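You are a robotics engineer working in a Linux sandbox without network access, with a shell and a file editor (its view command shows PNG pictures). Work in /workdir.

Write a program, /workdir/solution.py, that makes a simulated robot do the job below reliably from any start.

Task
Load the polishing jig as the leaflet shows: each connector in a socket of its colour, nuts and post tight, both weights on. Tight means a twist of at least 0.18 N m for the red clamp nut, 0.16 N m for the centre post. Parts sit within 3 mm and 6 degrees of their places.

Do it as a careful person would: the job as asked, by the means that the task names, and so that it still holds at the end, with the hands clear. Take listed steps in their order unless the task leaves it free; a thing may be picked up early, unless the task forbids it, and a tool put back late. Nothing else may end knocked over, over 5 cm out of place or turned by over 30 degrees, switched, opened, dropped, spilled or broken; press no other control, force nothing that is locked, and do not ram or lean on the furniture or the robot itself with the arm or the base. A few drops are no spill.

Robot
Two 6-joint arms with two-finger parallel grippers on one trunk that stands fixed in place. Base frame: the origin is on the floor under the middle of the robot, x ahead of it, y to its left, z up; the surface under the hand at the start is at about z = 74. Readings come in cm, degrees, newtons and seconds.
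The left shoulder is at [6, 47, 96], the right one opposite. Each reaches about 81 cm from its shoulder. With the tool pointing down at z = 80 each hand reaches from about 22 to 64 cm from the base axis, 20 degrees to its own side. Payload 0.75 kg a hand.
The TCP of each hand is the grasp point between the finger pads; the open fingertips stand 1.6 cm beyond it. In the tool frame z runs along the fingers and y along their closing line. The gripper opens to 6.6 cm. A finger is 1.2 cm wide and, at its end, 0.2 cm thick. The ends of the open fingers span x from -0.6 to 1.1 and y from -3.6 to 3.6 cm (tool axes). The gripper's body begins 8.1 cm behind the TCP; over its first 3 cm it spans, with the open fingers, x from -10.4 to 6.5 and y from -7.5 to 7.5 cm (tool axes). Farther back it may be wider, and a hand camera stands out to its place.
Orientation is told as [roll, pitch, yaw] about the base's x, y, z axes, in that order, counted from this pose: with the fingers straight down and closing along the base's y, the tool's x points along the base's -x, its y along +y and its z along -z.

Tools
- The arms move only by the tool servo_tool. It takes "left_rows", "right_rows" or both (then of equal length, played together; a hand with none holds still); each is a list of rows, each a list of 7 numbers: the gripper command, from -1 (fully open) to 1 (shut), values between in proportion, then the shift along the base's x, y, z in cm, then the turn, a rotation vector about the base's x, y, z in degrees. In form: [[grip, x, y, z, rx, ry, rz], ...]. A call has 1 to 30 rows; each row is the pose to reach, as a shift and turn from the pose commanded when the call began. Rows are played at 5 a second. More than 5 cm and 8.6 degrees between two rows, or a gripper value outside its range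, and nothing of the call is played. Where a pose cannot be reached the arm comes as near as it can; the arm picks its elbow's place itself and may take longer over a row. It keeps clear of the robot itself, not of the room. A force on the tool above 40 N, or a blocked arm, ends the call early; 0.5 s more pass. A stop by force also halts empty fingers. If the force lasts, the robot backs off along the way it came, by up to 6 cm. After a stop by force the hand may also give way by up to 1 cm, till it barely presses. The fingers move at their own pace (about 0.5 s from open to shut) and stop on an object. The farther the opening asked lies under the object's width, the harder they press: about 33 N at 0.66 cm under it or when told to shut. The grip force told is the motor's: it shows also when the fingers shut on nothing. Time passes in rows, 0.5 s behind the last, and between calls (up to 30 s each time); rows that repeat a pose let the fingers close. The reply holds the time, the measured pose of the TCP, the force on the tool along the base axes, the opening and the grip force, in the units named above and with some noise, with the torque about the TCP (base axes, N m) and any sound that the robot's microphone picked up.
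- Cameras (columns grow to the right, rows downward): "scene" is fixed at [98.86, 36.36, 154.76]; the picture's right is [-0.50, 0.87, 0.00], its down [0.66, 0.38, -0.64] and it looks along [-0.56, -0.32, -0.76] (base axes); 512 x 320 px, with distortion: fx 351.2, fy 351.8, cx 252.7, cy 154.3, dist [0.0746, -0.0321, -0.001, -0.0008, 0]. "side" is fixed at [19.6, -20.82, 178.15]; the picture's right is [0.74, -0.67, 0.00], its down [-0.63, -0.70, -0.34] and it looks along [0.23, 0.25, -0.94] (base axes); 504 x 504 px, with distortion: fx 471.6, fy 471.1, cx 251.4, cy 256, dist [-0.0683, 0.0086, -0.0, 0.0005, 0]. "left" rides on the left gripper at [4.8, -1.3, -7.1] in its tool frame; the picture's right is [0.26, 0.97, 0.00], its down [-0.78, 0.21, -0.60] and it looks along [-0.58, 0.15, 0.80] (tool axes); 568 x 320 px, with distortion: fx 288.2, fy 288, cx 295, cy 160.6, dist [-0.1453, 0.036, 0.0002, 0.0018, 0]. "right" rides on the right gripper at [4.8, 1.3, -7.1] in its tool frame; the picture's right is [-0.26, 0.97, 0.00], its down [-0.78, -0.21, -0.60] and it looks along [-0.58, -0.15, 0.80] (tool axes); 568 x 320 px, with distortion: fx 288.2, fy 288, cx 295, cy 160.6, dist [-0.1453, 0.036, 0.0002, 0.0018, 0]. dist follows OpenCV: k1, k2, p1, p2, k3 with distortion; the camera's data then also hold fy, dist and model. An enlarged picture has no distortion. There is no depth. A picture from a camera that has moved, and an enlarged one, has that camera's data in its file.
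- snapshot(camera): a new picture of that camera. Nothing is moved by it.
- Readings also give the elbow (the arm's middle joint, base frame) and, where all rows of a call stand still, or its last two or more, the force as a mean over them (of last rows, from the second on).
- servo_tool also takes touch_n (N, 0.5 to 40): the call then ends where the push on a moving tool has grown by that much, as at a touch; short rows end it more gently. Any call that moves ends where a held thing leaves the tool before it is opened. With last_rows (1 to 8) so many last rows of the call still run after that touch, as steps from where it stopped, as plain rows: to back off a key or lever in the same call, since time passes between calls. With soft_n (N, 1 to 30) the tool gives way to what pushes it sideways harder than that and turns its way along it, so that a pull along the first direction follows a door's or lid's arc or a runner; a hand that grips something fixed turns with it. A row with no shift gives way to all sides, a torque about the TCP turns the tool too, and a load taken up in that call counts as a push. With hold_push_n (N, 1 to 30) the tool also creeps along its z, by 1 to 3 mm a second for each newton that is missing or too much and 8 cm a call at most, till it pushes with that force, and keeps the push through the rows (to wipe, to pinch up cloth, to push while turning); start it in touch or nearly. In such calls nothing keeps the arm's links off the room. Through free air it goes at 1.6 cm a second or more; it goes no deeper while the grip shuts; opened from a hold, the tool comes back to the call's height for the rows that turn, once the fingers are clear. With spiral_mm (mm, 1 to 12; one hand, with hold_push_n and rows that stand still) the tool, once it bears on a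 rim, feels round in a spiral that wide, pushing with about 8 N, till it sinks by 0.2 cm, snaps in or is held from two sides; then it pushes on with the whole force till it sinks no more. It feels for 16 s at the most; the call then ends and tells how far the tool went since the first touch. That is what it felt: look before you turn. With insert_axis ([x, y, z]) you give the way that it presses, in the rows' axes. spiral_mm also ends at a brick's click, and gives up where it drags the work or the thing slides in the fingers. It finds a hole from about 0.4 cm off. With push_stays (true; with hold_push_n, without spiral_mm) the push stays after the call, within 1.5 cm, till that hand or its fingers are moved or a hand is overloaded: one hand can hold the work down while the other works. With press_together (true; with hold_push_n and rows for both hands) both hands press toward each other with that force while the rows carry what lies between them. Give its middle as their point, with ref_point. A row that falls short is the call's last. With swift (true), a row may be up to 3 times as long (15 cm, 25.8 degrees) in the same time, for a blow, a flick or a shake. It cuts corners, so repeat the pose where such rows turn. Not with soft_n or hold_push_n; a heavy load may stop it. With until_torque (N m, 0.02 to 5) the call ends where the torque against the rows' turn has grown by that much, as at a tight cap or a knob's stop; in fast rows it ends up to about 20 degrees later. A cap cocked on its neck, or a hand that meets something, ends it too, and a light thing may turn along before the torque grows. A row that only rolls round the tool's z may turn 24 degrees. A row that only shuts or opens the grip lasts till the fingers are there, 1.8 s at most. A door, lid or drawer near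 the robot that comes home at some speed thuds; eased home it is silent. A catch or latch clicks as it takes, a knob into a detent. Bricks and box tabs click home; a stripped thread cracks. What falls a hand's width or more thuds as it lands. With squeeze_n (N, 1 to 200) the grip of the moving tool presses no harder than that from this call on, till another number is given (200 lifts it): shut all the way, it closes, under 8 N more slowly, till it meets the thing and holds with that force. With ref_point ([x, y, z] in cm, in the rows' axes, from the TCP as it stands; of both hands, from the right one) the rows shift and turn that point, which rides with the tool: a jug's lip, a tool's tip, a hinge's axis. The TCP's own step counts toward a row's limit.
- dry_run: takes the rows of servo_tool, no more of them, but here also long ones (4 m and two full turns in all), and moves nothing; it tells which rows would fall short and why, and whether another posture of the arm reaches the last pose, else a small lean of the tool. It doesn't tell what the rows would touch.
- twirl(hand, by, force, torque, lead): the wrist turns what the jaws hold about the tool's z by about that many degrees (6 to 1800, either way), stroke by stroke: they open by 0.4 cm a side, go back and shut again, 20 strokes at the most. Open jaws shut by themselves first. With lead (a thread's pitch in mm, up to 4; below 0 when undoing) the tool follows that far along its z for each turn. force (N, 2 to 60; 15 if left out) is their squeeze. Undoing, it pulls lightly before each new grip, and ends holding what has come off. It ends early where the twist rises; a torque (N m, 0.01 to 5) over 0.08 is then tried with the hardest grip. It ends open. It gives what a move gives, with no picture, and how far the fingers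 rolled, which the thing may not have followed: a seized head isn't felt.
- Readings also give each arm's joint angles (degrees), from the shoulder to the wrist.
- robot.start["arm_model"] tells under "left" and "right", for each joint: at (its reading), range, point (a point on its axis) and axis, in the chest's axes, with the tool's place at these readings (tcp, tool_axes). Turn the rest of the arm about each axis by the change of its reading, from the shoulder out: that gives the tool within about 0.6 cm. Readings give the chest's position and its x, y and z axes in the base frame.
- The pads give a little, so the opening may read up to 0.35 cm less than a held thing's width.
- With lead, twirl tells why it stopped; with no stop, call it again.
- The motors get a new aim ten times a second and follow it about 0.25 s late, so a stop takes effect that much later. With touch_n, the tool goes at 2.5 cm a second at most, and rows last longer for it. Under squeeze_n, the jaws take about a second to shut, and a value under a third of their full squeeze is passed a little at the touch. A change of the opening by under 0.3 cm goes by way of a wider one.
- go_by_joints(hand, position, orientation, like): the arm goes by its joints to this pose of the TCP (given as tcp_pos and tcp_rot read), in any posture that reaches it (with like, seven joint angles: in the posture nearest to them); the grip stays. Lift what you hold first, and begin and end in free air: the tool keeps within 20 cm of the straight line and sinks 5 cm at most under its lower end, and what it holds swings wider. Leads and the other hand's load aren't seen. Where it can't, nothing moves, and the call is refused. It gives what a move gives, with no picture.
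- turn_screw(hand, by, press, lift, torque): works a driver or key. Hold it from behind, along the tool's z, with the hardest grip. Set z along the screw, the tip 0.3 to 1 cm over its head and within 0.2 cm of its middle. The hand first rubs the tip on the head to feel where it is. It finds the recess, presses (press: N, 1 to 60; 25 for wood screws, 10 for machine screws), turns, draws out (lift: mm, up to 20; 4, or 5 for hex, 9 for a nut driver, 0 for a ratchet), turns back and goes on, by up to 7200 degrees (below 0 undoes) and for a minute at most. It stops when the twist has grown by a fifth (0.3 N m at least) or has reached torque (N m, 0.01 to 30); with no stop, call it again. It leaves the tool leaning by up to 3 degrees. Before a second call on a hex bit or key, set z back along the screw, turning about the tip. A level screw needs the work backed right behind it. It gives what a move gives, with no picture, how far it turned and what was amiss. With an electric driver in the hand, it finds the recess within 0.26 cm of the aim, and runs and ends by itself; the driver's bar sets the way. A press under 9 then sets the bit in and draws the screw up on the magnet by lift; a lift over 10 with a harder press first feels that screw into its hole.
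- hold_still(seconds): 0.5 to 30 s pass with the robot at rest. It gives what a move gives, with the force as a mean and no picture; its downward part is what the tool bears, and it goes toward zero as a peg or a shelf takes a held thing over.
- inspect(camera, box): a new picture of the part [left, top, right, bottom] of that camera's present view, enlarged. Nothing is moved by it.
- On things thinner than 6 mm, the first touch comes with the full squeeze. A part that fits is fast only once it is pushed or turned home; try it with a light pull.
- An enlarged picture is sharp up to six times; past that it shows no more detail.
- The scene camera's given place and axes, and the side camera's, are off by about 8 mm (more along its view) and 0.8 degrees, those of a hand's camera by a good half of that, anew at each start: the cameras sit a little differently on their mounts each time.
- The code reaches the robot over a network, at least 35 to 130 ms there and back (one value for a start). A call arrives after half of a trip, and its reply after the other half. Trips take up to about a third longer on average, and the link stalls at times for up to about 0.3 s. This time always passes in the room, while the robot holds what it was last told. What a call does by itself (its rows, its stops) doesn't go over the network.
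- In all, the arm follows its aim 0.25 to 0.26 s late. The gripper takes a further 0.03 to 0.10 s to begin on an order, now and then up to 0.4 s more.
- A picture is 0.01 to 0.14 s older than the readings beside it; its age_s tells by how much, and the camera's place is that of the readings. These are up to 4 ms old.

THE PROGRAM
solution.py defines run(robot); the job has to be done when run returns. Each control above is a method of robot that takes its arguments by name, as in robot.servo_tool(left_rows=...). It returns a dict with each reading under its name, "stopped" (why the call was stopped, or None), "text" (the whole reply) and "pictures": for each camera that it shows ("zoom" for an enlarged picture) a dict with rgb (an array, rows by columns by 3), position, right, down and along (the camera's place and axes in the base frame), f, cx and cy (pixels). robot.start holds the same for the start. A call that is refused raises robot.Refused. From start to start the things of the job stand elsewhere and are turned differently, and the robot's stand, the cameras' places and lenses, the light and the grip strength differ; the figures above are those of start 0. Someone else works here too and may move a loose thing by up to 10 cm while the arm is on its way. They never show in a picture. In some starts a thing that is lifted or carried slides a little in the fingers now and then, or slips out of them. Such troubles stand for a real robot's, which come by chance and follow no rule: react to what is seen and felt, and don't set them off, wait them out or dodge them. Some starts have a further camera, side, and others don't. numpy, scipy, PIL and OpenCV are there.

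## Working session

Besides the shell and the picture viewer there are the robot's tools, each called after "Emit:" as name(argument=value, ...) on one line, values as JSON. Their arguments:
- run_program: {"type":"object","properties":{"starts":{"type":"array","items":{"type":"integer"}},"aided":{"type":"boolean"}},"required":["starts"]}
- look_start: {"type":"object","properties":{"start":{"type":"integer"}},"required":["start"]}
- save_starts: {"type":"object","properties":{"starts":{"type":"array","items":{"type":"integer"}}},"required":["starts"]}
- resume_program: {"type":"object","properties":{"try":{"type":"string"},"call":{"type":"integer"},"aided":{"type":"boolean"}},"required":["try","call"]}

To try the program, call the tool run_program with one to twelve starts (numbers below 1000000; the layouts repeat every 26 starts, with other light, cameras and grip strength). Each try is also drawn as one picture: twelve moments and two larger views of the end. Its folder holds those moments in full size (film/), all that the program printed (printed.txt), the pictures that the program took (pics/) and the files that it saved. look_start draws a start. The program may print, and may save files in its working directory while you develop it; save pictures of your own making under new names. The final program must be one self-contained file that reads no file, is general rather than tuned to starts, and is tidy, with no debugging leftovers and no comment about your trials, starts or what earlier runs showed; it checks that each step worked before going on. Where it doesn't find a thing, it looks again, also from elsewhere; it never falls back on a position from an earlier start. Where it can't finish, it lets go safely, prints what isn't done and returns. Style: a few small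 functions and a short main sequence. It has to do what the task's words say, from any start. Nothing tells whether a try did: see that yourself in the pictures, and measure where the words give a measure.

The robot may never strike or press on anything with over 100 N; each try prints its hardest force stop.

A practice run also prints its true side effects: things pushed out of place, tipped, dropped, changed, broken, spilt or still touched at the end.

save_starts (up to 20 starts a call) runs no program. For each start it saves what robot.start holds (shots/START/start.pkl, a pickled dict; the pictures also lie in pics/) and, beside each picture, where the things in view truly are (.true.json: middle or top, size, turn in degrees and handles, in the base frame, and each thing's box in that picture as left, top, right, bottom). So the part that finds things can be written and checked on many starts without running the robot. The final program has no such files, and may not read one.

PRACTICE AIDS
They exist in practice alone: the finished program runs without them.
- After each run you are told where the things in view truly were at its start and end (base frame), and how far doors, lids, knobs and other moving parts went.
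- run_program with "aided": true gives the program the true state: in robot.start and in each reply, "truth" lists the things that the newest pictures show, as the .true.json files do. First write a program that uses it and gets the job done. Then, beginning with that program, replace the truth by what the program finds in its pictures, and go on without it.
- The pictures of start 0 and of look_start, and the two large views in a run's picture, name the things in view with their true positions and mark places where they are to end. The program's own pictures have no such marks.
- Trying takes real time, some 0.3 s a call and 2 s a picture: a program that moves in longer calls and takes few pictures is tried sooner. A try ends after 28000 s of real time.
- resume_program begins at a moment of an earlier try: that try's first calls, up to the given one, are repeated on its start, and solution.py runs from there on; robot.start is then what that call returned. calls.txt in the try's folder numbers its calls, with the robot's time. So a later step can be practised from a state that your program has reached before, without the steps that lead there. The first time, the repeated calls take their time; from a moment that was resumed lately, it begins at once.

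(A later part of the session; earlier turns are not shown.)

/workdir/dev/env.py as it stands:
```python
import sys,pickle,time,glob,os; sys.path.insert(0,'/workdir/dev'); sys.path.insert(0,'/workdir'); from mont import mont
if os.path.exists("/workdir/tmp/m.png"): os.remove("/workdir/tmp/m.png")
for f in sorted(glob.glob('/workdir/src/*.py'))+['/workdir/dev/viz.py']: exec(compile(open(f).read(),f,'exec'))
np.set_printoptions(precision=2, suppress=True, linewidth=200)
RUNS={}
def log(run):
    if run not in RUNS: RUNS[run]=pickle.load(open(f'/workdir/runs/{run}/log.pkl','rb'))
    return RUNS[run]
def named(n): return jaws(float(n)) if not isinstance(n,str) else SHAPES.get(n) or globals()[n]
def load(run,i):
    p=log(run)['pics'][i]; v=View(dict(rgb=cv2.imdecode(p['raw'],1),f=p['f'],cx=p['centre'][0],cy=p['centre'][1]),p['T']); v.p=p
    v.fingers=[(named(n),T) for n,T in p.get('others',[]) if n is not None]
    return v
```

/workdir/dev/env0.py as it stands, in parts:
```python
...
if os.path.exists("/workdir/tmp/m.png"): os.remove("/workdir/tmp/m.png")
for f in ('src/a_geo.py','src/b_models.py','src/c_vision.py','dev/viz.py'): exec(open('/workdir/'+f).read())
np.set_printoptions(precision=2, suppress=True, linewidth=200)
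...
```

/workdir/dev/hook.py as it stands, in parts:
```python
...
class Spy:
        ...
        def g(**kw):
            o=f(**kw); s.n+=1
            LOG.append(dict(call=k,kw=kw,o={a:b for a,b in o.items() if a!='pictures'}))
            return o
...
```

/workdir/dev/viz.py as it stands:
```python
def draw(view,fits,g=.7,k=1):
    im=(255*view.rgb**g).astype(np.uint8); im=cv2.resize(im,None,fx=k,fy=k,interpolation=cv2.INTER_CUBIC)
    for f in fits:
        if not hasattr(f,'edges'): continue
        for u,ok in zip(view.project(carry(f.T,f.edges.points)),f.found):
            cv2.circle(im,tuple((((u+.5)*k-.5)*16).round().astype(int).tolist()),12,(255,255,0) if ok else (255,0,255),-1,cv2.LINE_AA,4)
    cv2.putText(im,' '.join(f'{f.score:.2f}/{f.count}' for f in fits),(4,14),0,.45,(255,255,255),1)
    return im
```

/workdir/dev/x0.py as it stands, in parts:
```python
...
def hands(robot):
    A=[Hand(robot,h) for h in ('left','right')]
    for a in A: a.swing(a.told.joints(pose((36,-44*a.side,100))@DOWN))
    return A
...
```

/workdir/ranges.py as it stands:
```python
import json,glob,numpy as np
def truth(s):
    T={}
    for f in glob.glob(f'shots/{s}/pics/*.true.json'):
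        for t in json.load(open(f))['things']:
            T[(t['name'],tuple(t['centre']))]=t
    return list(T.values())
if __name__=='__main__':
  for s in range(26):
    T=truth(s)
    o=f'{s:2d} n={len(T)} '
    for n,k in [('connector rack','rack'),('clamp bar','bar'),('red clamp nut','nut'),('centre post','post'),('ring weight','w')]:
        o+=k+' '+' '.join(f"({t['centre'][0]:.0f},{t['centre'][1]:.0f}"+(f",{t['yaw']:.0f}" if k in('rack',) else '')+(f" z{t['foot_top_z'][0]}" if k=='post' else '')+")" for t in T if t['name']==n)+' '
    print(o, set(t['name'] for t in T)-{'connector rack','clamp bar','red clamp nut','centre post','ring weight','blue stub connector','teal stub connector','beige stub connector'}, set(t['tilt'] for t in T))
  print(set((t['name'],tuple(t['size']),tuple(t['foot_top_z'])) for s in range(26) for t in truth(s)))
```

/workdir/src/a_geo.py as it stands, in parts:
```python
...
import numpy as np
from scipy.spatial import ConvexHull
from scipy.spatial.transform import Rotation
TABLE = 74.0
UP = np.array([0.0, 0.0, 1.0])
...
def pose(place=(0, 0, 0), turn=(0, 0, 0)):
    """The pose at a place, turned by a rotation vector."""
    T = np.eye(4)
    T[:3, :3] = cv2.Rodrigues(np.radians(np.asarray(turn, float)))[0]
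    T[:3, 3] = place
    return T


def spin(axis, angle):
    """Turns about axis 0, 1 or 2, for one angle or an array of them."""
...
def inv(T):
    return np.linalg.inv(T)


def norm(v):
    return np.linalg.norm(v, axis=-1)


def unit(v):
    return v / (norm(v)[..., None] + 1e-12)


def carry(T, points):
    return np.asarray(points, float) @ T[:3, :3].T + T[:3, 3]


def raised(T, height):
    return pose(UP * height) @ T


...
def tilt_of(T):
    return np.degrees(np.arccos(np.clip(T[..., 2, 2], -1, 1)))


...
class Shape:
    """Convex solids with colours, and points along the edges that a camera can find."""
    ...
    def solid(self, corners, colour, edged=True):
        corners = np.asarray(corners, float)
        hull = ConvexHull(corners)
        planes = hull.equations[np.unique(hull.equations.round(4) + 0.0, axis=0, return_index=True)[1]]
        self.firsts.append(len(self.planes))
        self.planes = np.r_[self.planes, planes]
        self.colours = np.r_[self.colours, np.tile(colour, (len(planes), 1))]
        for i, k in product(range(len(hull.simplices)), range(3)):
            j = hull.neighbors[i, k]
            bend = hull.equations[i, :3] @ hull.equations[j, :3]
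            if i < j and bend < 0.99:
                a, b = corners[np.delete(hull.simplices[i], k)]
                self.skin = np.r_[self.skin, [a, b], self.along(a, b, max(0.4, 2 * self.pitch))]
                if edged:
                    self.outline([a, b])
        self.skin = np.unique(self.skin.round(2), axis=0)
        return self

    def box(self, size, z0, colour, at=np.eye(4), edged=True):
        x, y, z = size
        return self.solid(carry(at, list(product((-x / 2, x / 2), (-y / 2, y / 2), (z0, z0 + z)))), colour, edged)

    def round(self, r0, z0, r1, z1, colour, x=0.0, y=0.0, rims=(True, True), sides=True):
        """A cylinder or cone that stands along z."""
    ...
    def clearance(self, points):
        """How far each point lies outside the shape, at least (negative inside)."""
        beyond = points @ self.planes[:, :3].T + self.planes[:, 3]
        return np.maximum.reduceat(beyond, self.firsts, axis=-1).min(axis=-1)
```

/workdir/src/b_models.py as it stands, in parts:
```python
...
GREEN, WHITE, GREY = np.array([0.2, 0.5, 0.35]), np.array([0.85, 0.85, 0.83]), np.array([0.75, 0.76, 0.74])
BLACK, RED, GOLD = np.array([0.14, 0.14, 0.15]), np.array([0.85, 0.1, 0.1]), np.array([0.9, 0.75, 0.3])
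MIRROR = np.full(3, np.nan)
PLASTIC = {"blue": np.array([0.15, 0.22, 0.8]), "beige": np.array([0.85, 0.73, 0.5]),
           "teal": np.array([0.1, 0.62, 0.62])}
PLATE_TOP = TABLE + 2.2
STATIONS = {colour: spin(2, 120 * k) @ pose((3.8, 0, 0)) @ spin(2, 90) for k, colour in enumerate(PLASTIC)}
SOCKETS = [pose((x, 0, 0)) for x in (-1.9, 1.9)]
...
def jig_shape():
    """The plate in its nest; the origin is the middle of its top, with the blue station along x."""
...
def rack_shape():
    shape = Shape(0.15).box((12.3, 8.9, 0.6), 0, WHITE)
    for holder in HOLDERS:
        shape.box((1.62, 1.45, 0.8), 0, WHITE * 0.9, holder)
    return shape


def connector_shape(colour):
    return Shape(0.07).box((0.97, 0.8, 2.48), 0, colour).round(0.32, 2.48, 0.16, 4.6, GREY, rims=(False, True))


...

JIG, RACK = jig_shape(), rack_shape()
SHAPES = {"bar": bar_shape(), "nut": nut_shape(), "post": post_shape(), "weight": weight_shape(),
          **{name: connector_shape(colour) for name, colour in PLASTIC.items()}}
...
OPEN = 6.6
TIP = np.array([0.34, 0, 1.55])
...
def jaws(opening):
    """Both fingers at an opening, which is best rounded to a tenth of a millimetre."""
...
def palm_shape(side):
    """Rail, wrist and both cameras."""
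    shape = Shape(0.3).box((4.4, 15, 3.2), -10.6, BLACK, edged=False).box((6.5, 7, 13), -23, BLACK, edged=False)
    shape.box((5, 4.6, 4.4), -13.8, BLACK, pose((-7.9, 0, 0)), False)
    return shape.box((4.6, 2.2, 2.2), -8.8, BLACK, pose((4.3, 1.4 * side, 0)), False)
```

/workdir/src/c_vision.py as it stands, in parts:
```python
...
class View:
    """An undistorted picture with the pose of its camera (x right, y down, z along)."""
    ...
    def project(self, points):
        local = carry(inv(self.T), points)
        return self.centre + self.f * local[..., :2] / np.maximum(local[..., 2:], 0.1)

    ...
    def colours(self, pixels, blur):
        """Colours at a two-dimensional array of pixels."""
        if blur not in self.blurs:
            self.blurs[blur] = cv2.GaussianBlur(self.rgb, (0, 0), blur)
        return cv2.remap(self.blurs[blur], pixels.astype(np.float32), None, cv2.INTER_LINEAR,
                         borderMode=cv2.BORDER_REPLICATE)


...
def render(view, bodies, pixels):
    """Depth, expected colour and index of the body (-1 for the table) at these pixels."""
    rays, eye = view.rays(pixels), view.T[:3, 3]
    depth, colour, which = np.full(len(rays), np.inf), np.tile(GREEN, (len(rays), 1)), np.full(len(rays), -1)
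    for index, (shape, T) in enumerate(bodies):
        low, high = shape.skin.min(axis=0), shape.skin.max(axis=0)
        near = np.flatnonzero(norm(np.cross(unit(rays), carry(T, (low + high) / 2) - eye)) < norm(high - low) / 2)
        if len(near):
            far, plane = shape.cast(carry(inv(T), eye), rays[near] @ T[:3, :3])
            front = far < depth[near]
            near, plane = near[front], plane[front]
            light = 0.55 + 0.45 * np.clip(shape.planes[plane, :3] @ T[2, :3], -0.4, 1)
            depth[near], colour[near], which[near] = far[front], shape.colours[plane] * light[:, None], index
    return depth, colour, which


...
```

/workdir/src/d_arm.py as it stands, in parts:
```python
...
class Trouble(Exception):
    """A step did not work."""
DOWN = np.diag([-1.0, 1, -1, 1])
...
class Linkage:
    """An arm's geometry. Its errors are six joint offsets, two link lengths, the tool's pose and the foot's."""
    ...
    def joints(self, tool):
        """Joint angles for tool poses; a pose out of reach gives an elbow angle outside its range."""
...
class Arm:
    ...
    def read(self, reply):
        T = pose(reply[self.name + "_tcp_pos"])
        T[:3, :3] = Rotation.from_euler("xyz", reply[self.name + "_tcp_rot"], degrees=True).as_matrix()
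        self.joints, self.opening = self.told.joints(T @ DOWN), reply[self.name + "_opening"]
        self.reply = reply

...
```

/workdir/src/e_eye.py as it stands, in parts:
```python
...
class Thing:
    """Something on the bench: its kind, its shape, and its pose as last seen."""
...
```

```bash
cd /workdir && python3 - <<'EOF'
import re
p='src/a_geo.py'; s=open(p).read()
s=s.replace('''        self.skin = np.unique(self.skin.round(2), axis=0)
        return self
''','''        self.skin = np.unique(self.skin.round(2), axis=0)
        self.low, self.high = self.skin.min(axis=0), self.skin.max(axis=0)
        return self
''')
s=s.replace('''        """How far each point lies outside the shape, at least (negative inside)."""
        beyond = points @ self.planes[:, :3].T + self.planes[:, 3]
        return np.maximum.reduceat(beyond, self.firsts, axis=-1).min(axis=-1)
''','''        """How far each point lies outside the shape, at least (negative inside)."""
        outside = np.maximum(self.low - points, points - self.high)
        outside = np.maximum(np.maximum(outside[..., 0], outside[..., 1]), outside[..., 2])
        near = outside < 2
        beyond = points[near] @ self.planes[:, :3].T + self.planes[:, 3]
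        outside[near] = np.maximum(np.maximum.reduceat(beyond, self.firsts, axis=1).min(axis=1), outside[near])
        return outside
''')
s=s.replace('''    return np.asarray(points, float) @ T[:3, :3].T + T[:3, 3]
''','''    """Points as one pose or an array of poses puts them."""
    points = np.asarray(points, float)
    return points @ np.swapaxes(T[..., :3, :3], -1, -2) + (T[..., None, :3, 3] if T.ndim > 2 else T[:3, 3])
''')
open(p,'w').write(s)
p='src/c_vision.py'; s=open(p).read()
s=s.replace('''        low, high = shape.skin.min(axis=0), shape.skin.max(axis=0)
        near = np.flatnonzero(norm(np.cross(unit(rays), carry(T, (low + high) / 2) - eye)) < norm(high - low) / 2)
''','''        middle, radius = carry(T, (shape.low + shape.high) / 2), norm(shape.high - shape.low) / 2
        near = np.flatnonzero(norm(np.cross(unit(rays), middle - eye)) < radius)
''')
open(p,'w').write(s)
p='src/b_models.py'; s=open(p).read()
s=s.replace('''    return Shape(0.07).box((0.97, 0.8, 2.48), 0, colour).round(0.32, 2.48, 0.16, 4.6, GREY, rims=(False, True))
''','''    shape = Shape(0.07).box((0.917, 0.755, 1.27), 0, colour).box((0.981, 0.811, 1.186), 1.27, colour)
    shape.round(0.265, 2.456, 0.265, 3.27, MIRROR, rims=(False, False))
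    shape.round(0.265, 3.27, 0.154, 4.59, MIRROR, rims=(False, False))
    return shape.round(0.154, 4.59, 0.154, 4.6, WHITE, rims=(False, True), sides=False)
''')
s=s.replace('''JIG, RACK = jig_shape(), rack_shape()
''','''def board_shape(length, width, pins):
    shape = Shape(0.2).box((length, width, 0.6), 0, WHITE)
    for x, radius, top in pins:
        shape.round(radius, 0.6, radius, top, WHITE, x, rims=(False, False), sides=False)
    return shape


JIG, RACK = jig_shape(), rack_shape()
NUT_BOARD = board_shape(16.4, 4.8, [(x, 0.25, 1.3) for x in (-5.8, 0, 5.8)])
POST_BOARD = board_shape(5, 5, [(0, 0.35, 1.6)])
LEAFLET = Shape(0.5).solid([(x, y, z) for y in (-22, 22) for x, z in ((0, 0), (15, 27), (19, 27), (19, 0))], WHITE)
STAND = Shape(0.5).box((30, 130, 10), 0, BLACK, pose((5, 0, 0)))
''')
open(p,'w').write(s)
EOF
cat > src/f_plan.py <<'EOF'


# ---------------------------------------------------------------- choosing grasps

AZIMUTHS, SLANTS = np.arange(0, 360, 15), np.arange(-180, 180, 5)
BACK = pose((0, 0, -7))


class Grips:
    """The ways to hold a kind of part: from any azimuth about its axis, at any slant to it."""

    def __init__(self, height, depth, widths, alike):
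        self.point, self.depth = UP * height, depth
        self.poses = spin(2, AZIMUTHS)[:, None] @ pose(self.point) @ spin(1, -SLANTS) @ DOWN @ pose((-TIP[0], 0, -depth))
        self.widths = np.resize(widths, len(AZIMUTHS)).astype(float)
        self.spins = np.arange(0, len(AZIMUTHS), alike // 15)


GRIPS = {"bar": Grips(0.45, 1.2, [1.8, *[np.nan] * 5, 5.6, *[np.nan] * 5], 180), "nut": Grips(2.55, 0.8, 2.56, 15),
         "post": Grips(7.3, 0.8, 2.96, 15), "weight": Grips(0.7, 0.9, 4.78, 15),
         **{colour: Grips(3.3, 1.15, 0.53, 180) for colour in PLASTIC}}


def gape(width):
    """The opening with which the fingers go round a part."""
    return round(min(width + 1.3, OPEN), 2)


def clearance(shape, poses, things):
    """How far a shape stays from the things at each of these poses."""
    least, skin, back = np.full(len(poses), 9.0), carry(poses, shape.skin), inv(poses)
    low, high = skin.min(axis=(0, 1)) - 2, skin.max(axis=(0, 1)) + 2
    for thing in things:
        points = carry(thing.T, thing.shape.skin)
        if (points.min(axis=0) < high).all() and (points.max(axis=0) > low).all():
            least = np.minimum(least, thing.shape.clearance(carry(inv(thing.T), skin)).min(axis=1))
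            points = points[((points > low) & (points < high)).all(axis=1)]
            least = np.minimum(least, shape.clearance(carry(back, points)).min(axis=1, initial=9))
    return least


def height_of(shape, poses):
    """How high a shape's lowest point lies above the table."""
    return (poses[..., 2, :3] @ shape.skin.T).min(axis=-1) + poses[..., 2, 3] - TABLE


def tools_for(part, T):
    """The tool's pose for every grasp on a part at T, with the fingertips kept off what it rests on."""
    tools = T @ GRIPS[part.kind].poses
    tips = carry(tools, TIP + [(-0.51, 0, 0), (0.51, 0, 0)])[..., 2].min(axis=-1) - TABLE
    tools[..., 2, 3] += np.clip(height_of(part.shape, T) + 0.17 - tips, 0, 0.6)
    return tools


def grasp_costs(hand, part, T, others):
    """How awkward each grasp on a part at T is for a hand: infinite where it cannot be done."""
    tools, widths = tools_for(part, T), GRIPS[part.kind].widths
    costs = np.full(tools.shape[:2], np.inf)
    for width in np.unique(widths[widths > 0]):
        able = (tools[..., 2, 2] < -0.2) & (np.abs(tools[..., 2, 1]) < 0.2) & (widths == width)[:, None]
        able[able] = hand.true.room(tools[able]) > 1
        if able.any():
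            some, fingers = tools[able], jaws(gape(width))
            room = np.min([hand.true.room(poses) for poses in (some, raised(some, 4), some @ BACK)], axis=0)
            palm = np.minimum(clearance(hand.palm, some, others), height_of(hand.palm, some))
            free = np.minimum(clearance(fingers, some, others), (palm - 0.4) / 3)
            cost = 3 * np.exp(-room / 7) + 5 * np.exp(-free / 0.17) + (1 + some[:, 2, 2]) * 3 + (width > 5)
            costs[able] = np.where((room > 0.5) & (free > 0.05) & (height_of(fingers, some) > 0.05), cost, np.inf)
    return costs


def spun(costs, spins):
    """The costs of the grasps on a part that is turned about its axis by so many azimuths."""
    return np.array([np.roll(costs, -k, axis=0) for k in spins])
EOF
cat > tmp/a.py <<'EOF'
exec(open('/workdir/dev/env.py').read())
class Fake:
    def __init__(s,side): s.side=side; s.true=Linkage(side); s.palm=palm_shape(side)
H=[Fake(-1),Fake(1)]
print(len(jaws(1.8).skin),len(H[0].palm.skin),len(JIG.skin),[len(s.skin) for s in SHAPES.values()],len(LEAFLET.skin),len(STAND.skin))
for jx,jy in ((51,2),(56,7),(56,-8),(56,2),(56,-3)):
  jig=Thing('jig',JIG,pose((jx,jy,PLATE_TOP))); fix=[jig,Thing('l',LEAFLET,pose((jx+16,0,TABLE))),Thing('s',STAND,pose((0,0,TABLE)))]
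  seats=[(c,jig.T@st@so) for c,st in STATIONS.items() for so in SOCKETS]+[('bar',raised(jig.T@st,2.46)) for st in STATIONS.values()]+[('nut',raised(jig.T@st,3.26)) for st in STATIONS.values()]+[('post',jig.T),('weight',raised(jig.T,7.68))]
  print(jx,jy); t=time.process_time()
  for k,S in seats:
    p=Thing(k,SHAPES[k],S); o=''
    for h in H:
        c=grasp_costs(h,p,S,fix); i,j=np.unravel_index(c.argmin(),c.shape); ok=np.isfinite(c)
        o+=f' | {c.min():4.1f} az {AZIMUTHS[i]:4d} al {SLANTS[j]:4d} n {ok.sum():3d} arc {ok.sum(axis=0).max()*15:3d} at {SLANTS[ok.sum(axis=0).argmax()]:4d}'
    print(f'{k:7s}',o); fix.append(p)
  print(time.process_time()-t)
EOF
python3 tmp/a.py
```

```text
502 532 1676 [92, 448, 972, 280, 268, 268, 268] 346 688
51 2
blue     |  2.1 az   15 al  -40 n  43 arc  45 at  -60 |  1.1 az  150 al  -35 n  95 arc 105 at   40
blue     |  0.8 az   30 al  -30 n 120 arc 105 at   25 |  3.6 az  345 al   45 n   8 arc  15 at  -55
beige    |  0.9 az  165 al   15 n 191 arc 150 at   15 |  1.4 az    0 al  -40 n  35 arc  45 at  -45
beige    |  0.4 az  330 al  -15 n 198 arc 150 at    5 |  0.8 az  195 al   30 n 119 arc 120 at  -40
teal     |  0.5 az  345 al   25 n 159 arc 135 at   25 |  0.8 az  210 al  -25 n 130 arc 120 at   20
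teal     |  0.9 az  180 al  -30 n  44 arc  60 at   25 |  1.8 az  105 al   35 n 120 arc 105 at   25
bar      |  2.0 az    0 al  -35 n  26 arc  30 at  -45 |  4.0 az  180 al  -50 n   6 arc  15 at  -60
bar      |  1.1 az    0 al  -20 n  49 arc  30 at  -55 |  1.1 az    0 al  -35 n  19 arc  15 at  -60
bar      |  0.7 az  180 al  -30 n  21 arc  15 at  -60 |  1.5 az   90 al   25 n  20 arc  15 at  -60
nut      |  0.8 az   30 al  -35 n 121 arc 105 at  -50 |  1.1 az  315 al   40 n  90 arc  90 at  -65
nut      |  0.3 az  315 al  -15 n 283 arc 165 at   10 |  0.9 az  195 al   35 n 106 arc 105 at  -45
nut      |  0.6 az  345 al   25 n 143 arc 120 at  -45 |  0.5 az  225 al  -25 n 203 arc 135 at   25
post     |  0.6 az  300 al   25 n 200 arc 135 at   30 |  0.9 az   60 al   35 n 137 arc 105 at  -60
weight   |  0.5 az  315 al   25 n 196 arc 135 at   30 |  0.7 az   45 al   30 n 141 arc 120 at   45
4.899477912
56 7
blue     |  2.6 az   15 al  -45 n  28 arc  30 at  -60 |  4.0 az  330 al   60 n   9 arc  30 at  -60
blue     |  0.9 az   30 al  -30 n 105 arc 105 at  -40 |  inf az    0 al -180 n   0 arc   0 at -180
beige    |  0.9 az  165 al   20 n 170 arc 135 at   15 |  inf az    0 al -180 n   0 arc   0 at -180
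beige    |  0.4 az  330 al  -15 n 192 arc 165 at   10 |  2.6 az   30 al  -45 n  22 arc  45 at  -50
teal     |  0.5 az  345 al   25 n 160 arc 135 at   20 |  2.3 az   75 al   40 n  50 arc  60 at   40
teal     |  0.9 az    0 al   30 n  40 arc  75 at   30 |  2.8 az   90 al   45 n  28 arc  30 at  -60
bar      |  2.5 az   90 al  -35 n  13 arc  30 at   50 |  inf az    0 al -180 n   0 arc   0 at -180
bar      |  0.9 az    0 al  -20 n  52 arc  30 at  -60 |  inf az    0 al -180 n   0 arc   0 at -180
bar      |  0.7 az    0 al   25 n  18 arc  15 at  -60 |  2.4 az  270 al  -40 n  16 arc  15 at  -60
nut      |  0.9 az  225 al   35 n 114 arc 120 at  -45 |  inf az    0 al -180 n   0 arc   0 at -180
nut      |  0.4 az  330 al  -20 n 248 arc 150 at  -40 |  3.3 az   30 al  -50 n  16 arc  30 at  -70
nut      |  0.6 az  345 al   25 n 149 arc 120 at  -45 |  1.4 az  240 al  -40 n  81 arc  75 at  -65
post     |  0.7 az  300 al   25 n 171 arc 135 at  -40 |  2.3 az  240 al  -50 n  42 arc  60 at  -65
weight   |  0.5 az  165 al  -25 n 172 arc 135 at  -45 |  1.9 az  240 al  -50 n  49 arc  60 at  -75
3.185934961
56 -8
blue     |  inf az    0 al -180 n   0 arc   0 at -180 |  0.8 az  150 al  -30 n 111 arc 105 at  -40
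blue     |  inf az    0 al -180 n   0 arc   0 at -180 |  2.5 az  345 al   40 n  31 arc  45 at   30
beige    |  3.0 az  270 al  -45 n  27 arc  30 at  -60 |  0.8 az  180 al   30 n  49 arc  75 at   25
beige    |  2.4 az  105 al   40 n  42 arc  60 at   45 |  0.4 az  195 al   20 n 192 arc 150 at   30
teal     |  3.5 az  180 al  -55 n  11 arc  30 at  -45 |  0.4 az  210 al  -15 n 215 arc 225 at    0
teal     |  inf az    0 al -180 n   0 arc   0 at -180 |  0.8 az   15 al   15 n 179 arc 135 at  -25
bar      |  inf az    0 al -180 n   0 arc   0 at -180 |  2.3 az   90 al  -35 n  20 arc  30 at  -45
bar      |  2.6 az  270 al  -40 n  15 arc  15 at  -60 |  0.6 az  180 al   25 n  15 arc  15 at  -60
bar      |  inf az    0 al -180 n   0 arc   0 at -180 |  0.7 az  180 al  -20 n  52 arc  30 at  -60
nut      |  inf az    0 al -180 n   0 arc   0 at -180 |  0.8 az  315 al   30 n 126 arc 120 at  -45
nut      |  1.6 az  300 al  -40 n  66 arc  75 at   45 |  0.5 az  195 al   25 n 176 arc 135 at   35
nut      |  3.9 az  330 al   55 n   2 arc  15 at  -55 |  0.3 az  210 al  -15 n 262 arc 165 at  -35
post     |  2.7 az  120 al  -50 n  34 arc  45 at  -70 |  0.6 az   60 al   25 n 189 arc 150 at  -40
weight   |  2.2 az  315 al   50 n  36 arc  45 at  -75 |  0.4 az   30 al   20 n 193 arc 150 at  -45
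3.4541453530000013
56 2
blue     |  4.1 az   15 al  -55 n   7 arc  15 at  -60 |  2.1 az  150 al  -45 n  41 arc  60 at  -50
blue     |  1.4 az   30 al  -40 n  70 arc  90 at  -45 |  inf az    0 al -180 n   0 arc   0 at -180
beige    |  2.0 az   75 al   40 n  96 arc  90 at   25 |  2.6 az    0 al  -50 n  12 arc  30 at   45
beige    |  0.8 az  330 al  -25 n 127 arc 105 at   20 |  1.3 az    0 al  -40 n  70 arc  90 at   45
teal     |  0.8 az  345 al   30 n  99 arc 105 at   30 |  1.4 az  225 al  -30 n  91 arc  75 at  -25
teal     |  1.4 az  180 al  -40 n  28 arc  45 at   40 |  2.2 az  285 al  -40 n  55 arc  45 at  -60
bar      |  8.1 az  270 al   50 n   1 arc  15 at   50 |  inf az    0 al -180 n   0 arc   0 at -180
bar      |  1.6 az   90 al   25 n  24 arc  15 at  -60 |  2.0 az  180 al   45 n  14 arc  15 at  -60
bar      |  1.1 az  180 al  -35 n  17 arc  15 at  -60 |  1.8 az  270 al  -30 n  21 arc  15 at  -60
nut      |  1.3 az  225 al   40 n  69 arc  90 at  -45 |  2.1 az  315 al   45 n  39 arc  60 at  -65
nut      |  0.6 az  315 al  -25 n 184 arc 135 at   30 |  1.5 az  195 al   40 n  64 arc  75 at   45
nut      |  0.9 az  345 al   35 n  98 arc 105 at   40 |  0.9 az  225 al  -35 n 130 arc 105 at   30
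post     |  0.9 az  120 al  -35 n 122 arc 105 at   40 |  1.3 az  240 al  -40 n  91 arc  90 at  -65
weight   |  0.8 az  330 al   35 n 123 arc 105 at  -60 |  1.1 az   45 al   40 n  95 arc  90 at  -75
3.0812907010000004
56 -3
blue     |  inf az    0 al -180 n   0 arc   0 at -180 |  1.3 az  150 al  -35 n  76 arc  90 at  -45
blue     |  2.3 az   30 al  -50 n  32 arc  45 at  -60 |  4.7 az  345 al   45 n   6 arc  15 at  -55
beige    |  2.3 az  255 al  -40 n  49 arc  45 at  -60 |  1.3 az    0 al  -40 n  37 arc  45 at   30
beige    |  1.5 az  315 al  -30 n  86 arc  75 at   25 |  0.7 az  195 al   30 n 120 arc 105 at   25
teal     |  1.5 az  180 al  -40 n  50 arc  75 at   40 |  0.7 az  210 al  -20 n 134 arc 120 at   20
teal     |  3.2 az  180 al  -50 n   9 arc  15 at  -60 |  1.8 az   30 al   20 n  97 arc 105 at   20
bar      |  inf az    0 al -180 n   0 arc   0 at -180 |  4.8 az   90 al  -40 n   4 arc  15 at  -45
bar      |  1.9 az  270 al  -35 n  20 arc  15 at  -60 |  1.0 az    0 al  -35 n  19 arc  15 at  -60
bar      |  2.4 az    0 al   45 n  11 arc  15 at  -60 |  1.5 az   90 al   25 n  25 arc  15 at  -60
nut      |  2.5 az   60 al  -50 n  29 arc  45 at  -65 |  1.2 az  315 al   40 n  75 arc  90 at  -45
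nut      |  1.0 az  120 al   35 n 123 arc 105 at   35 |  0.8 az  195 al   35 n 121 arc 105 at   35
nut      |  1.8 az  345 al   45 n  45 arc  60 at  -55 |  0.5 az  225 al  -25 n 190 arc 150 at  -40
post     |  1.4 az  120 al  -40 n  71 arc  75 at   40 |  0.9 az  240 al  -35 n 137 arc 120 at   45
weight   |  1.2 az  315 al   40 n  82 arc  90 at  -65 |  0.7 az   30 al   30 n 138 arc 120 at   45
2.909158269999999
```

```bash
cd /workdir && cat > tmp/a.py <<'EOF'
exec(open('/workdir/dev/env.py').read())
from ranges import truth
for s in range(26):
    for t in truth(s):
        if t['name']=='jig plate': print(s,t['centre'],t['yaw'],end='; ')
print()
class Fake:
    def __init__(s,side): s.side=side; s.true=Linkage(side); s.palm=palm_shape(side)
H=[Fake(-1),Fake(1)]
for jx,jy in ((56,2),(56,-3)):
  jig=Thing('jig',JIG,pose((jx,jy,PLATE_TOP))); fix=[jig,Thing('l',LEAFLET,pose((jx+13,0,TABLE))),Thing('s',STAND,pose((0,0,TABLE)))]
  fix+=[Thing(c,SHAPES[c],jig.T@st@so) for c,st in STATIONS.items() for so in SOCKETS]
  S=raised(jig.T@STATIONS['blue'],2.46); p=Thing('bar',SHAPES['bar'],S); T=tools_for(p,S)
  for h in H:
    for i in (0,6,12,18):
        for j in range(72):
            t=T[i,j][None]
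            if t[0,2,2]<-.2 and h.true.room(t)[0]>-2:
                w=gape(GRIPS['bar'].widths[i])
                print(jy,h.side,AZIMUTHS[i],SLANTS[j],h.true.joints(t)[0].round(0),'room',np.array([h.true.room(x)[0] for x in (t,raised(t,4),t@BACK)]),'jaw %.2f palm %.2f %.2f'%(clearance(jaws(w),t,fix)[0],clearance(h.palm,t,fix)[0],height_of(h.palm,t)[0]))
EOF
python3 tmp/a.py; python3 -c "
import pickle
d=pickle.load(open('shots/0/start.pkl','rb'))
for j in d['arm_model']['left']['joints'] if 'joints' in d['arm_model']['left'] else [d['arm_model']['left']]: print(j)"
```

```text
2 [51.0, 7.0, 77.5] -90.0; 4 [51.0, -8.0, 77.5] -90.0; 10 [51.0, 2.0, 77.5] -90.0; 15 [56.0, -8.0, 77.5] -90.0; 20 [51.0, 2.0, 77.5] -90.0; 25 [51.0, 2.0, 77.5] -90.0; 
2 -1 90 -75 [ 54.  71.  50. -96.  51. -62.] room [-1.73  4.03  8.56] jaw -0.76 palm 0.78 -2.22
2 -1 90 -70 [ 53.  69.  50. -88.  49. -68.] room [ 0.14  5.59 11.18] jaw -0.74 palm 1.09 -1.04
2 -1 90 -65 [ 53.  68.  50. -80.  47. -75.] room [ 1.52  6.67 13.28] jaw -0.74 palm 1.23 0.19
2 -1 90 -60 [ 52.  67.  48. -71.  46. -83.] room [ 2.36  7.21 14.81] jaw -0.73 palm 1.19 1.45
2 -1 90 -55 [ 51.  67.  45. -62.  46. -93.] room [ 2.58  7.12 15.7 ] jaw -0.65 palm 1.50 2.73
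2 -1 90 -50 [  50.   67.   41.  -52.   48. -102.] room [ 2.03  6.25 15.88] jaw -0.30 palm 1.99 4.03
2 -1 90 -45 [  49.   69.   35.  -43.   52. -111.] room [ 0.42  4.24 15.24] jaw 0.05 palm 2.02 5.34
2 -1 270 45 [ 49.  70.  32. -42.  53.  67.] room [-0.58  3.04 14.89] jaw 0.40 palm 1.15 6.53
2 -1 270 50 [ 50.  68.  39. -51.  49.  76.] room [ 1.59  5.67 15.79] jaw 0.05 palm 0.85 5.66
2 -1 270 55 [ 51.  67.  44. -61.  47.  86.] room [ 2.48  6.9  15.83] jaw -0.30 palm 0.69 4.79
2 -1 270 60 [ 52.  67.  47. -70.  46.  95.] room [ 2.52  7.26 15.12] jaw -0.65 palm 0.54 3.93
2 -1 270 65 [ 52.  67.  49. -80.  47. 104.] room [ 1.89  6.93 13.76] jaw -0.73 palm 0.42 3.06
2 -1 270 70 [ 53.  69.  50. -88.  49. 111.] room [ 0.7   6.04 11.81] jaw -0.76 palm 0.13 2.21
2 -1 270 75 [ 53.  70.  50. -95.  51. 117.] room [-1.    4.65  9.33] jaw -0.76 palm -0.39 1.39
-3 1 90 -75 [ 53.  69.  54. -98.  51. -59.] room [0.19 5.88 9.99] jaw -0.76 palm 0.78 -2.22
-3 1 90 -70 [ 52.  67.  55. -91.  48. -65.] room [ 2.09  7.49 12.65] jaw -0.74 palm 1.09 -1.04
-3 1 90 -65 [ 52.  66.  54. -83.  46. -72.] room [ 3.53  8.64 14.8 ] jaw -0.74 palm 1.23 0.19
-3 1 90 -60 [ 51.  65.  52. -74.  45. -81.] room [ 4.47  9.3  16.4 ] jaw -0.73 palm 1.19 1.45
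-3 1 90 -55 [ 51.  64.  50. -64.  45. -90.] room [ 4.85  9.39 17.39] jaw -0.65 palm 1.50 2.73
-3 1 90 -50 [ 50.  65.  46. -54.  46. -99.] room [ 4.57  8.8  17.69] jaw -0.30 palm 1.99 4.03
-3 1 90 -45 [  49.   66.   41.  -44.   49. -109.] room [ 3.47  7.34 17.21] jaw 0.05 palm 2.02 5.34
-3 1 90 -40 [  48.   68.   34.  -36.   54. -117.] room [ 1.11  4.5  15.81] jaw 0.39 palm 2.00 6.64
-3 1 270 40 [ 47.  70.  30. -35.  56.  61.] room [-0.29  2.8  15.22] jaw 0.71 palm 1.50 7.38
-3 1 270 45 [ 48.  67.  39. -43.  50.  70.] room [ 2.79  6.51 16.93] jaw 0.40 palm 1.15 6.53
-3 1 270 50 [ 49.  65.  44. -53.  47.  79.] room [ 4.28  8.38 17.64] jaw 0.05 palm 0.85 5.66
-3 1 270 55 [ 50.  64.  48. -63.  45.  88.] room [ 4.83  9.26 17.54] jaw -0.30 palm 0.69 4.79
-3 1 270 60 [ 51.  65.  51. -73.  45.  98.] room [ 4.68  9.4  16.74] jaw -0.65 palm 0.54 3.93
-3 1 270 65 [ 52.  65.  53. -82.  46. 107.] room [ 3.93  8.94 15.3 ] jaw -0.73 palm 0.42 3.06
-3 1 270 70 [ 52.  67.  54. -90.  48. 114.] room [ 2.67  7.96 13.29] jaw -0.76 palm 0.13 2.21
-3 1 270 75 [ 53.  68.  55. -97.  51. 120.] room [ 0.93  6.51 10.76] jaw -0.76 palm -0.39 1.39
{'at': [34.37, 5.98, 0.0, 80.39, 0.13, 94.37, 34.32], 'range': [[-175.0, 175.0], [-104.0, 70.0], [0.0, 0.0], [2.0, 178.0], [-175.0, 175.0], [-105.0, 126.0], [-175.0, 175.0]], 'point': [[6.0, 47.0, -4.8], [6.0, 47.0, 0.0], [6.0, 47.0, 0.0], [13.47, 41.89, 29.22], [29.94, 30.62, 30.48], [38.18, 24.99, 31.11], [38.06, 25.05, 20.64]], 'axis': [[0.0, 0.0, -1.0], [0.5646, 0.8254, 0.0], [0.0, 0.0, 0.0], [0.5646, 0.8254, 0.0], [-0.8237, 0.5634, -0.0632], [0.5647, 0.8253, -0.0022], [0.0119, -0.0055, 0.9999]], 'slides': [False, False, False, False, False, False, False], 'tcp': [37.95, 25.1, 11.14], 'tool_axes': [[-0.9999, 0.0002, 0.0111], [0.0003, 1.0, 0.0055], [-0.0111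, 0.0055, -0.9999]]}
```

```bash
cd /workdir && cat > tmp/a.py <<'EOF'
exec(open('/workdir/dev/env.py').read())
from ranges import truth
out={}
for s in range(26):
    d=pickle.load(open(f'shots/{s}/start.pkl','rb')); res=[]
    for cam in ('scene',):
        p=dict(d['pictures'][cam]); K=np.array([[p['f'],0,p['cx']],[0,p.get('fy',p['f']),p['cy']],[0,0,1]])
        p['rgb']=cv2.undistort(p['rgb'],K,np.array(p['dist'],float)); v=View(p)
        xs,ys=np.meshgrid(np.arange(35,70,.25),np.arange(-20,20,.25),indexing='ij')
        im=v.colours(v.project(np.stack([xs,ys,0*xs+76],-1)),.5)
        w=(im.min(axis=-1)>.5).astype(np.float32); dark=(im.max(axis=-1)<.25).astype(np.float32)
        yy,xx=np.mgrid[-32:33,-32:33]*.25; k1=(np.hypot(xx,yy)<5.5).astype(np.float32); k2=(np.hypot(xx,yy)>6.5).astype(np.float32)
        sc=cv2.filter2D(w,-1,k1/k1.sum())+cv2.filter2D(dark,-1,k2/k2.sum()); i=np.unravel_index(sc.argmax(),sc.shape)
        res.append((xs[i],ys[i],round(float(sc.max()),2)))
    print(s,np.array(res),[(t['name'],t['centre'][:2],t['yaw']) for t in truth(s) if t['name'] in('jig plate','nut board')], 'side' in d['pictures'])
EOF
python3 tmp/a.py
```

```text
0 [[52.25  2.5   1.46]] [] True
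1 [[50.25 -0.25  1.03]] [] True
2 [[52.    9.    1.38]] [('jig plate', [51.0, 7.0], -90.0)] True
3 [[55.75  2.5   1.04]] [] True
4 [[ 66.75 -20.     1.02]] [('jig plate', [51.0, -8.0], -90.0)] True
5 [[50.5   0.25  1.25]] [] True
6 [[52.25 -2.25  1.33]] [('nut board', [44.5, -26.5], -90.0)] True
7 [[ 35.  -20.    0.9]] [] True
8 [[53.    0.25  1.23]] [('nut board', [44.5, -21.5], -90.0)] True
9 [[49.25 -9.25  1.12]] [] True
10 [[50.75  0.75  1.38]] [('jig plate', [51.0, 2.0], -90.0)] True
11 [[ 52.25 -10.25   1.14]] [('nut board', [44.5, -31.5], -90.0)] True
12 [[55.5   4.25  1.12]] [('nut board', [49.5, -16.5], -90.0)] True
13 [[56.25 -4.    1.35]] [] True
14 [[50.5   1.    1.59]] [('nut board', [44.5, -21.5], -90.0)] True
15 [[56.5  -9.25  1.36]] [('jig plate', [56.0, -8.0], -90.0)] True
16 [[51.5  -9.5   1.04]] [('nut board', [45.0, -28.9], -87.0)] True
17 [[56.   -2.    1.09]] [('nut board', [49.6, -24.4], -96.0)] True
18 [[53.  -2.   1.4]] [('nut board', [44.5, -26.5], -90.0)] True
19 [[ 69.75 -20.     0.72]] [] True
20 [[52.75  4.75  1.05]] [('jig plate', [51.0, 2.0], -90.0)] True
21 [[51.   -6.25  1.21]] [] True
22 [[50.75 -4.5   1.25]] [('nut board', [44.5, -26.5], -90.0)] True
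23 [[56.25  0.75  1.43]] [] True
24 [[56.5  -2.25  1.1 ]] [('nut board', [43.1, -28.8], -103.0)] True
25 [[35.   19.75  0.83]] [('jig plate', [51.0, 2.0], -90.0)] True
```

```bash
cd /workdir && python3 - <<'EOF'
p='src/f_plan.py'; s=open(p).read()
a=s.index('class Grips'); b=s.index('def gape')
s=s[:a]+'''class Grips:
    """The ways to hold a kind of part: from any azimuth about its axis, at any slant to it."""

    def __init__(self, height, depth, widths, alike, lying):
        self.point, self.lying = UP * height, lying
        self.poses = spin(2, AZIMUTHS)[:, None] @ pose(self.point) @ spin(1, -SLANTS) @ DOWN @ pose((-TIP[0], 0, -depth))
        self.widths = np.resize(widths, len(AZIMUTHS)).astype(float)
        self.turns = np.arange(0, 360, alike)


GRIPS = {"bar": Grips(0.45, 1.2, [1.8, *[np.nan] * 5, 5.6, *[np.nan] * 5], 180, 90),
         "nut": Grips(2.55, 0.8, 2.56, 15, 75), "post": Grips(7.3, 0.8, 2.96, 15, 85),
         "weight": Grips(0.7, 0.9, 4.78, 15, 90), **{colour: Grips(3.3, 1.15, 0.53, 180, 90) for colour in PLASTIC}}


'''+s[b:]
a=s.index('def spun')
s=s[:a]+'''def placings(hands, part, T, others, turns):
    """The poses of a part at T, turned about its axis, with the costs [pose, hand, azimuth, slant] of holding it."""
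    costs = np.array([grasp_costs(hand, part, T, others) for hand in hands], np.float32)
    return T @ spin(2, turns), np.array([np.roll(costs, -turn // 15, axis=1) for turn in turns])


def free_spots(others, count):
    """Roomy places on the table that both hands reach well."""
    spots = np.array(list(product(np.arange(28, 52, 1.5), np.arange(-30, 30, 1.5), [TABLE])))
    taken = cKDTree(np.concatenate([carry(thing.T, thing.shape.skin)[:, :2] for thing in others]))
    room = np.minimum(taken.query(spots[:, :2])[0], 7)
    room[np.any([t.shape.clearance(carry(inv(t.T), spots + 0.3 * UP)) < 0 for t in others], axis=0)] = 0
    chosen = []
    for k in np.argsort(0.4 * np.abs(spots[:, 1]) + 0.6 * np.abs(spots[:, 0] - 35) - 2.5 * room):
        if room[k] > 3 and len(chosen) < count and all(norm(spots[k] - other) > 7 for other in chosen):
            chosen.append(spots[k])
    return chosen


def resting(part, spot, heading, tilt):
    """The pose of a part that touches the table at that tilt, with its grip over the spot."""
    T = pose(spot) @ spin(2, heading) @ spin(1, tilt) @ pose(-GRIPS[part.kind].point)
    return raised(T, -height_of(part.shape, T))


def stopovers(hands, part, others):
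    """Poses in which to set a part down on the table, the costs of doing so, and those of taking it up again."""
    lying, tilt = GRIPS[part.kind].lying, tilt_of(part.T)
    ways = [(spot, 0, 0, 0) for spot in free_spots(others, 5)]
    if tilt > 45 and part.kind not in ("bar", "weight"):
        ways += [(spot, heading, lying + 28 * (tilt > 120), lying)
                 for spot, *_ in ways[:3] for heading in range(0, 360, 30)]
    found = []
    for spot, heading, let_go, rest in ways:
        poses, put = placings(hands, part, resting(part, spot, heading, let_go), others, AZIMUTHS)
        take = put if rest == let_go else placings(hands, part, resting(part, spot, heading, rest), others, AZIMUTHS)[1]
        found.append((poses, put, take))
    return [np.concatenate(column) for column in zip(*found)]


def plan(hands, part, seat, others):
    """The next leg of a part's way to its seat: hand, azimuth and slant of the grasp, and where the leg ends."""
    picks = placings(hands, part, part.T, others, np.zeros(1, int))[1][0]
    ends, costs = placings(hands, part, seat, others, GRIPS[part.kind].turns)
    if (picks + costs).min() > DETOUR + 2:
        poses, put, take = stopovers(hands, part, others)
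        direct, ends = costs, np.r_[ends, poses]
        for _ in range(3):
            onward = (take + costs.min(axis=0)).min(axis=(1, 2, 3), keepdims=True)
            costs = np.r_[direct, put + onward + DETOUR]
    total = picks + costs
    if not np.isfinite(total.min()):
        raise Trouble("no way to reach it")
    end, hand, azimuth, slant = np.unravel_index(total.argmin(), total.shape)
    return hands[hand], (azimuth, slant), ends[end]
'''
s=s.replace("BACK = pose((0, 0, -7))\n","BACK = pose((0, 0, -7))\nDETOUR = 5\n")
open(p,'w').write(s)
p='src/a_geo.py'; s=open(p).read()
s=s.replace("import ConvexHull","import ConvexHull, cKDTree")
open(p,'w').write(s)
EOF
cat > dev/lay.py <<'EOF'
from ranges import truth as _truth
JIGS=[(51,2),(51,2),(51,7),(56,2),(51,-8),(51,2),(51,-3),(51,-8),(51,2),(51,-8),(51,2),(51,-8),(56,7),(56,-3),(51,2),(56,-8),(51,-8),(56,-3),(51,-3),(51,2),(51,2),(51,-8),(51,-3),(56,2),(56,-3),(51,2)]
KIND={'clamp bar':'bar','red clamp nut':'nut','centre post':'post','ring weight':'weight','blue stub connector':'blue','teal stub connector':'teal','beige stub connector':'beige'}
class Fake:
    def __init__(s,side): s.side=side; s.true=Linkage(side); s.palm=palm_shape(side)
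def layout(s):
    jx,jy=JIGS[s]; jig=Thing('jig',JIG,pose((jx,jy,PLATE_TOP)))
    th=[jig,Thing('l',LEAFLET,pose((jx+17,0,TABLE))),Thing('s',STAND,pose((0,0,TABLE)))]; seen=[]
    for t in _truth(s):
        if t['name'] in KIND and all(norm(np.array(t['centre'])-c)>.5 for c in seen):
            seen.append(np.array(t['centre'])); k=KIND[t['name']]; sh=SHAPES[k]
            th.append(Thing(k,sh,pose(t['centre'])@spin(2,t['yaw'])@spin(1,t['tilt'])@pose(-(sh.low+sh.high)/2)))
    return th
EOF
cat > tmp/a.py <<'EOF'
exec(open('/workdir/dev/env.py').read()); exec(open('/workdir/dev/lay.py').read())
H=[Fake(-1),Fake(1)]
for s in eval(sys.argv[1]):
    th=layout(s); jig=th[0]; t0=time.process_time(); o=f'{s} {JIGS[s]}: '
    seats=[(c,jig.T@st@so) for c,st in STATIONS.items() for so in SOCKETS]+[('bar',raised(jig.T@st,2.96)) for st in STATIONS.values()]+[('nut',raised(jig.T@st,3.26)) for st in STATIONS.values()]+[('post',jig.T),('weight',raised(jig.T,7.68)),('weight',raised(jig.T,9.08))]
    done=[]
    for k,S in seats:
        p=next(t for t in th if t.kind==k and t not in done); done.append(p); o+=f' {k}'
        for leg in range(5):
            oth=[t for t in th if t is not p]
            try: h,g,E=plan(H,p,S,oth)
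            except Trouble: o+=' FAIL'; p.T=S; break
            c=grasp_costs(h,p,p.T,oth)[g]+grasp_costs(h,p,E,oth)[g]
            o+=f" {'LR'[h.side>0]}{SLANTS[g[1]]}:{c:.1f}"; p.T=E
            if norm(E[:3,3]-S[:3,3])<.1: break
            if tilt_of(E)>95: p.T=resting(p,carry(E,GRIPS[k].point),np.degrees(np.arctan2(E[1,2],E[0,2])),GRIPS[k].lying)
    print(o,f'cpu {time.process_time()-t0:.0f}',flush=True)
EOF
(python3 tmp/a.py '[0,2,3,4,12,13]' > tmp/o1 2>&1 &) ; python3 tmp/a.py '[15,17,23,24,11,21]'; sleep 5; cat tmp/o1
```

```text
15 (56, -8):  blue L-5:0.3 R-25:1.3 blue L10:0.3 R35:3.4 beige L-50:5.9 beige L35:4.5 teal L-45:4.6 teal L10:0.4 R15:1.0 bar R-35:4.7 bar R20:1.3 bar FAIL nut L-40:2.9 R30:1.3 nut R20:0.8 nut R-35:2.4 post R-20:0.9 weight R-30:1.9 weight R20:0.7 cpu 28
17 (56, -3):  blue L-5:0.2 R-35:2.3 blue L40:7.8 beige L-30:3.3 beige L30:2.7 teal L35:2.6 teal L50:5.0 bar L25:3.3 R45:9.0 bar L-30:3.7 bar L45:3.9 nut R35:1.9 nut R35:2.4 nut R-140:1.2 R-55:2.3 post R-25:1.3 weight R30:1.1 weight R25:1.2 cpu 32
23 (56, 2):  blue L50:7.8 blue L-30:2.9 beige L20:2.6 beige L-20:1.2 teal L30:1.3 teal L-35:2.4 bar L50:9.7 bar L20:3.3 bar L40:2.7 nut L40:2.3 nut R-40:2.3 nut R130:1.6 L-40:1.7 post R-35:2.0 weight R-35:1.9 weight R40:3.3 cpu 24
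24 (56, -3):  blue L5:0.1 R35:2.2 blue L40:5.6 beige L25:4.6 beige L-25:2.7 teal L35:2.3 teal L45:5.7 bar L0:0.1 R45:7.1 bar L-30:3.4 bar L45:5.1 nut FAIL nut R30:1.4 nut R30:1.5 post R-25:1.3 weight R30:1.2 weight R25:1.4 cpu 24
11 (51, -8):  blue R55:5.6 blue R40:4.3 beige L30:3.4 beige L30:2.8 teal L40:2.6 teal L15:0.5 R10:0.5 bar L30:4.0 R-20:1.4 bar L30:3.6 bar R20:1.4 nut FAIL nut R15:0.6 nut FAIL post L40:2.4 weight R-10:0.3 weight R25:1.3 cpu 28
21 (51, -8):  blue R20:1.1 blue R20:1.8 beige R20:0.9 beige R30:1.9 teal R-25:1.5 teal R25:1.6 bar L35:5.3 R20:1.7 bar L30:3.8 bar L-5:0.4 R-10:0.6 nut R20:1.0 nut R15:0.4 nut R-5:0.2 post R15:0.6 weight R10:0.3 weight R15:0.6 cpu 18
0 (51, 2):  blue L35:3.1 blue L-20:1.4 beige L15:1.0 beige L-15:0.5 teal L20:0.7 teal L-30:1.3 bar L-35:2.6 bar L-15:1.8 bar L25:1.4 nut R-40:3.7 nut R30:1.4 nut R-25:1.1 post R30:1.3 weight R25:1.5 weight R25:1.2 cpu 20
2 (51, 7):  blue L25:1.6 blue L20:0.7 beige L5:0.5 beige L-5:0.3 teal L15:0.4 teal L20:0.8 bar L25:1.8 bar L30:2.1 bar L20:0.7 nut FAIL nut L-5:0.4 nut R-30:1.4 post L15:0.5 weight L15:0.5 weight R35:2.4 cpu 35
3 (56, 2):  blue L50:8.2 blue L40:3.7 beige L20:2.5 beige L-20:1.1 teal L30:1.3 teal L-35:2.4 bar L50:10.0 bar L30:1.9 L20:3.0 bar L-30:1.6 nut L40:2.1 nut R40:2.6 nut R35:2.5 post R-35:2.0 weight R35:2.0 weight R35:1.8 cpu 18
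4 (51, -8):  blue L10:0.3 R-15:0.9 blue R45:5.3 beige L30:3.3 beige L30:2.7 teal L40:2.7 teal L15:0.4 R10:0.5 bar R-25:3.7 bar R20:0.8 bar R-5:0.4 nut R20:0.9 nut R15:0.4 nut R-5:0.2 post R-15:0.9 weight R10:0.3 weight R25:1.1 cpu 33
12 (56, 7):  blue L-40:4.1 blue L-25:2.0 beige L15:1.1 beige L-15:0.5 teal L20:0.7 teal L30:1.4 bar L-35:4.0 bar L-15:1.1 bar L40:5.4 L25:1.1 nut L45:3.9 nut L-15:0.5 nut R-40:2.1 post R-50:3.5 weight R45:3.4 weight L20:0.9 cpu 17
13 (56, -3):  blue L5:0.2 R-35:2.1 blue L40:7.3 beige L-35:3.1 beige L30:2.6 teal L35:2.3 teal L50:4.8 bar L0:0.1 R-40:6.5 bar R30:1.7 bar L-40:3.4 nut R35:2.2 nut R30:1.5 nut R-25:1.2 post R-25:1.3 weight R30:1.1 weight R-40:3.1 cpu 15
```

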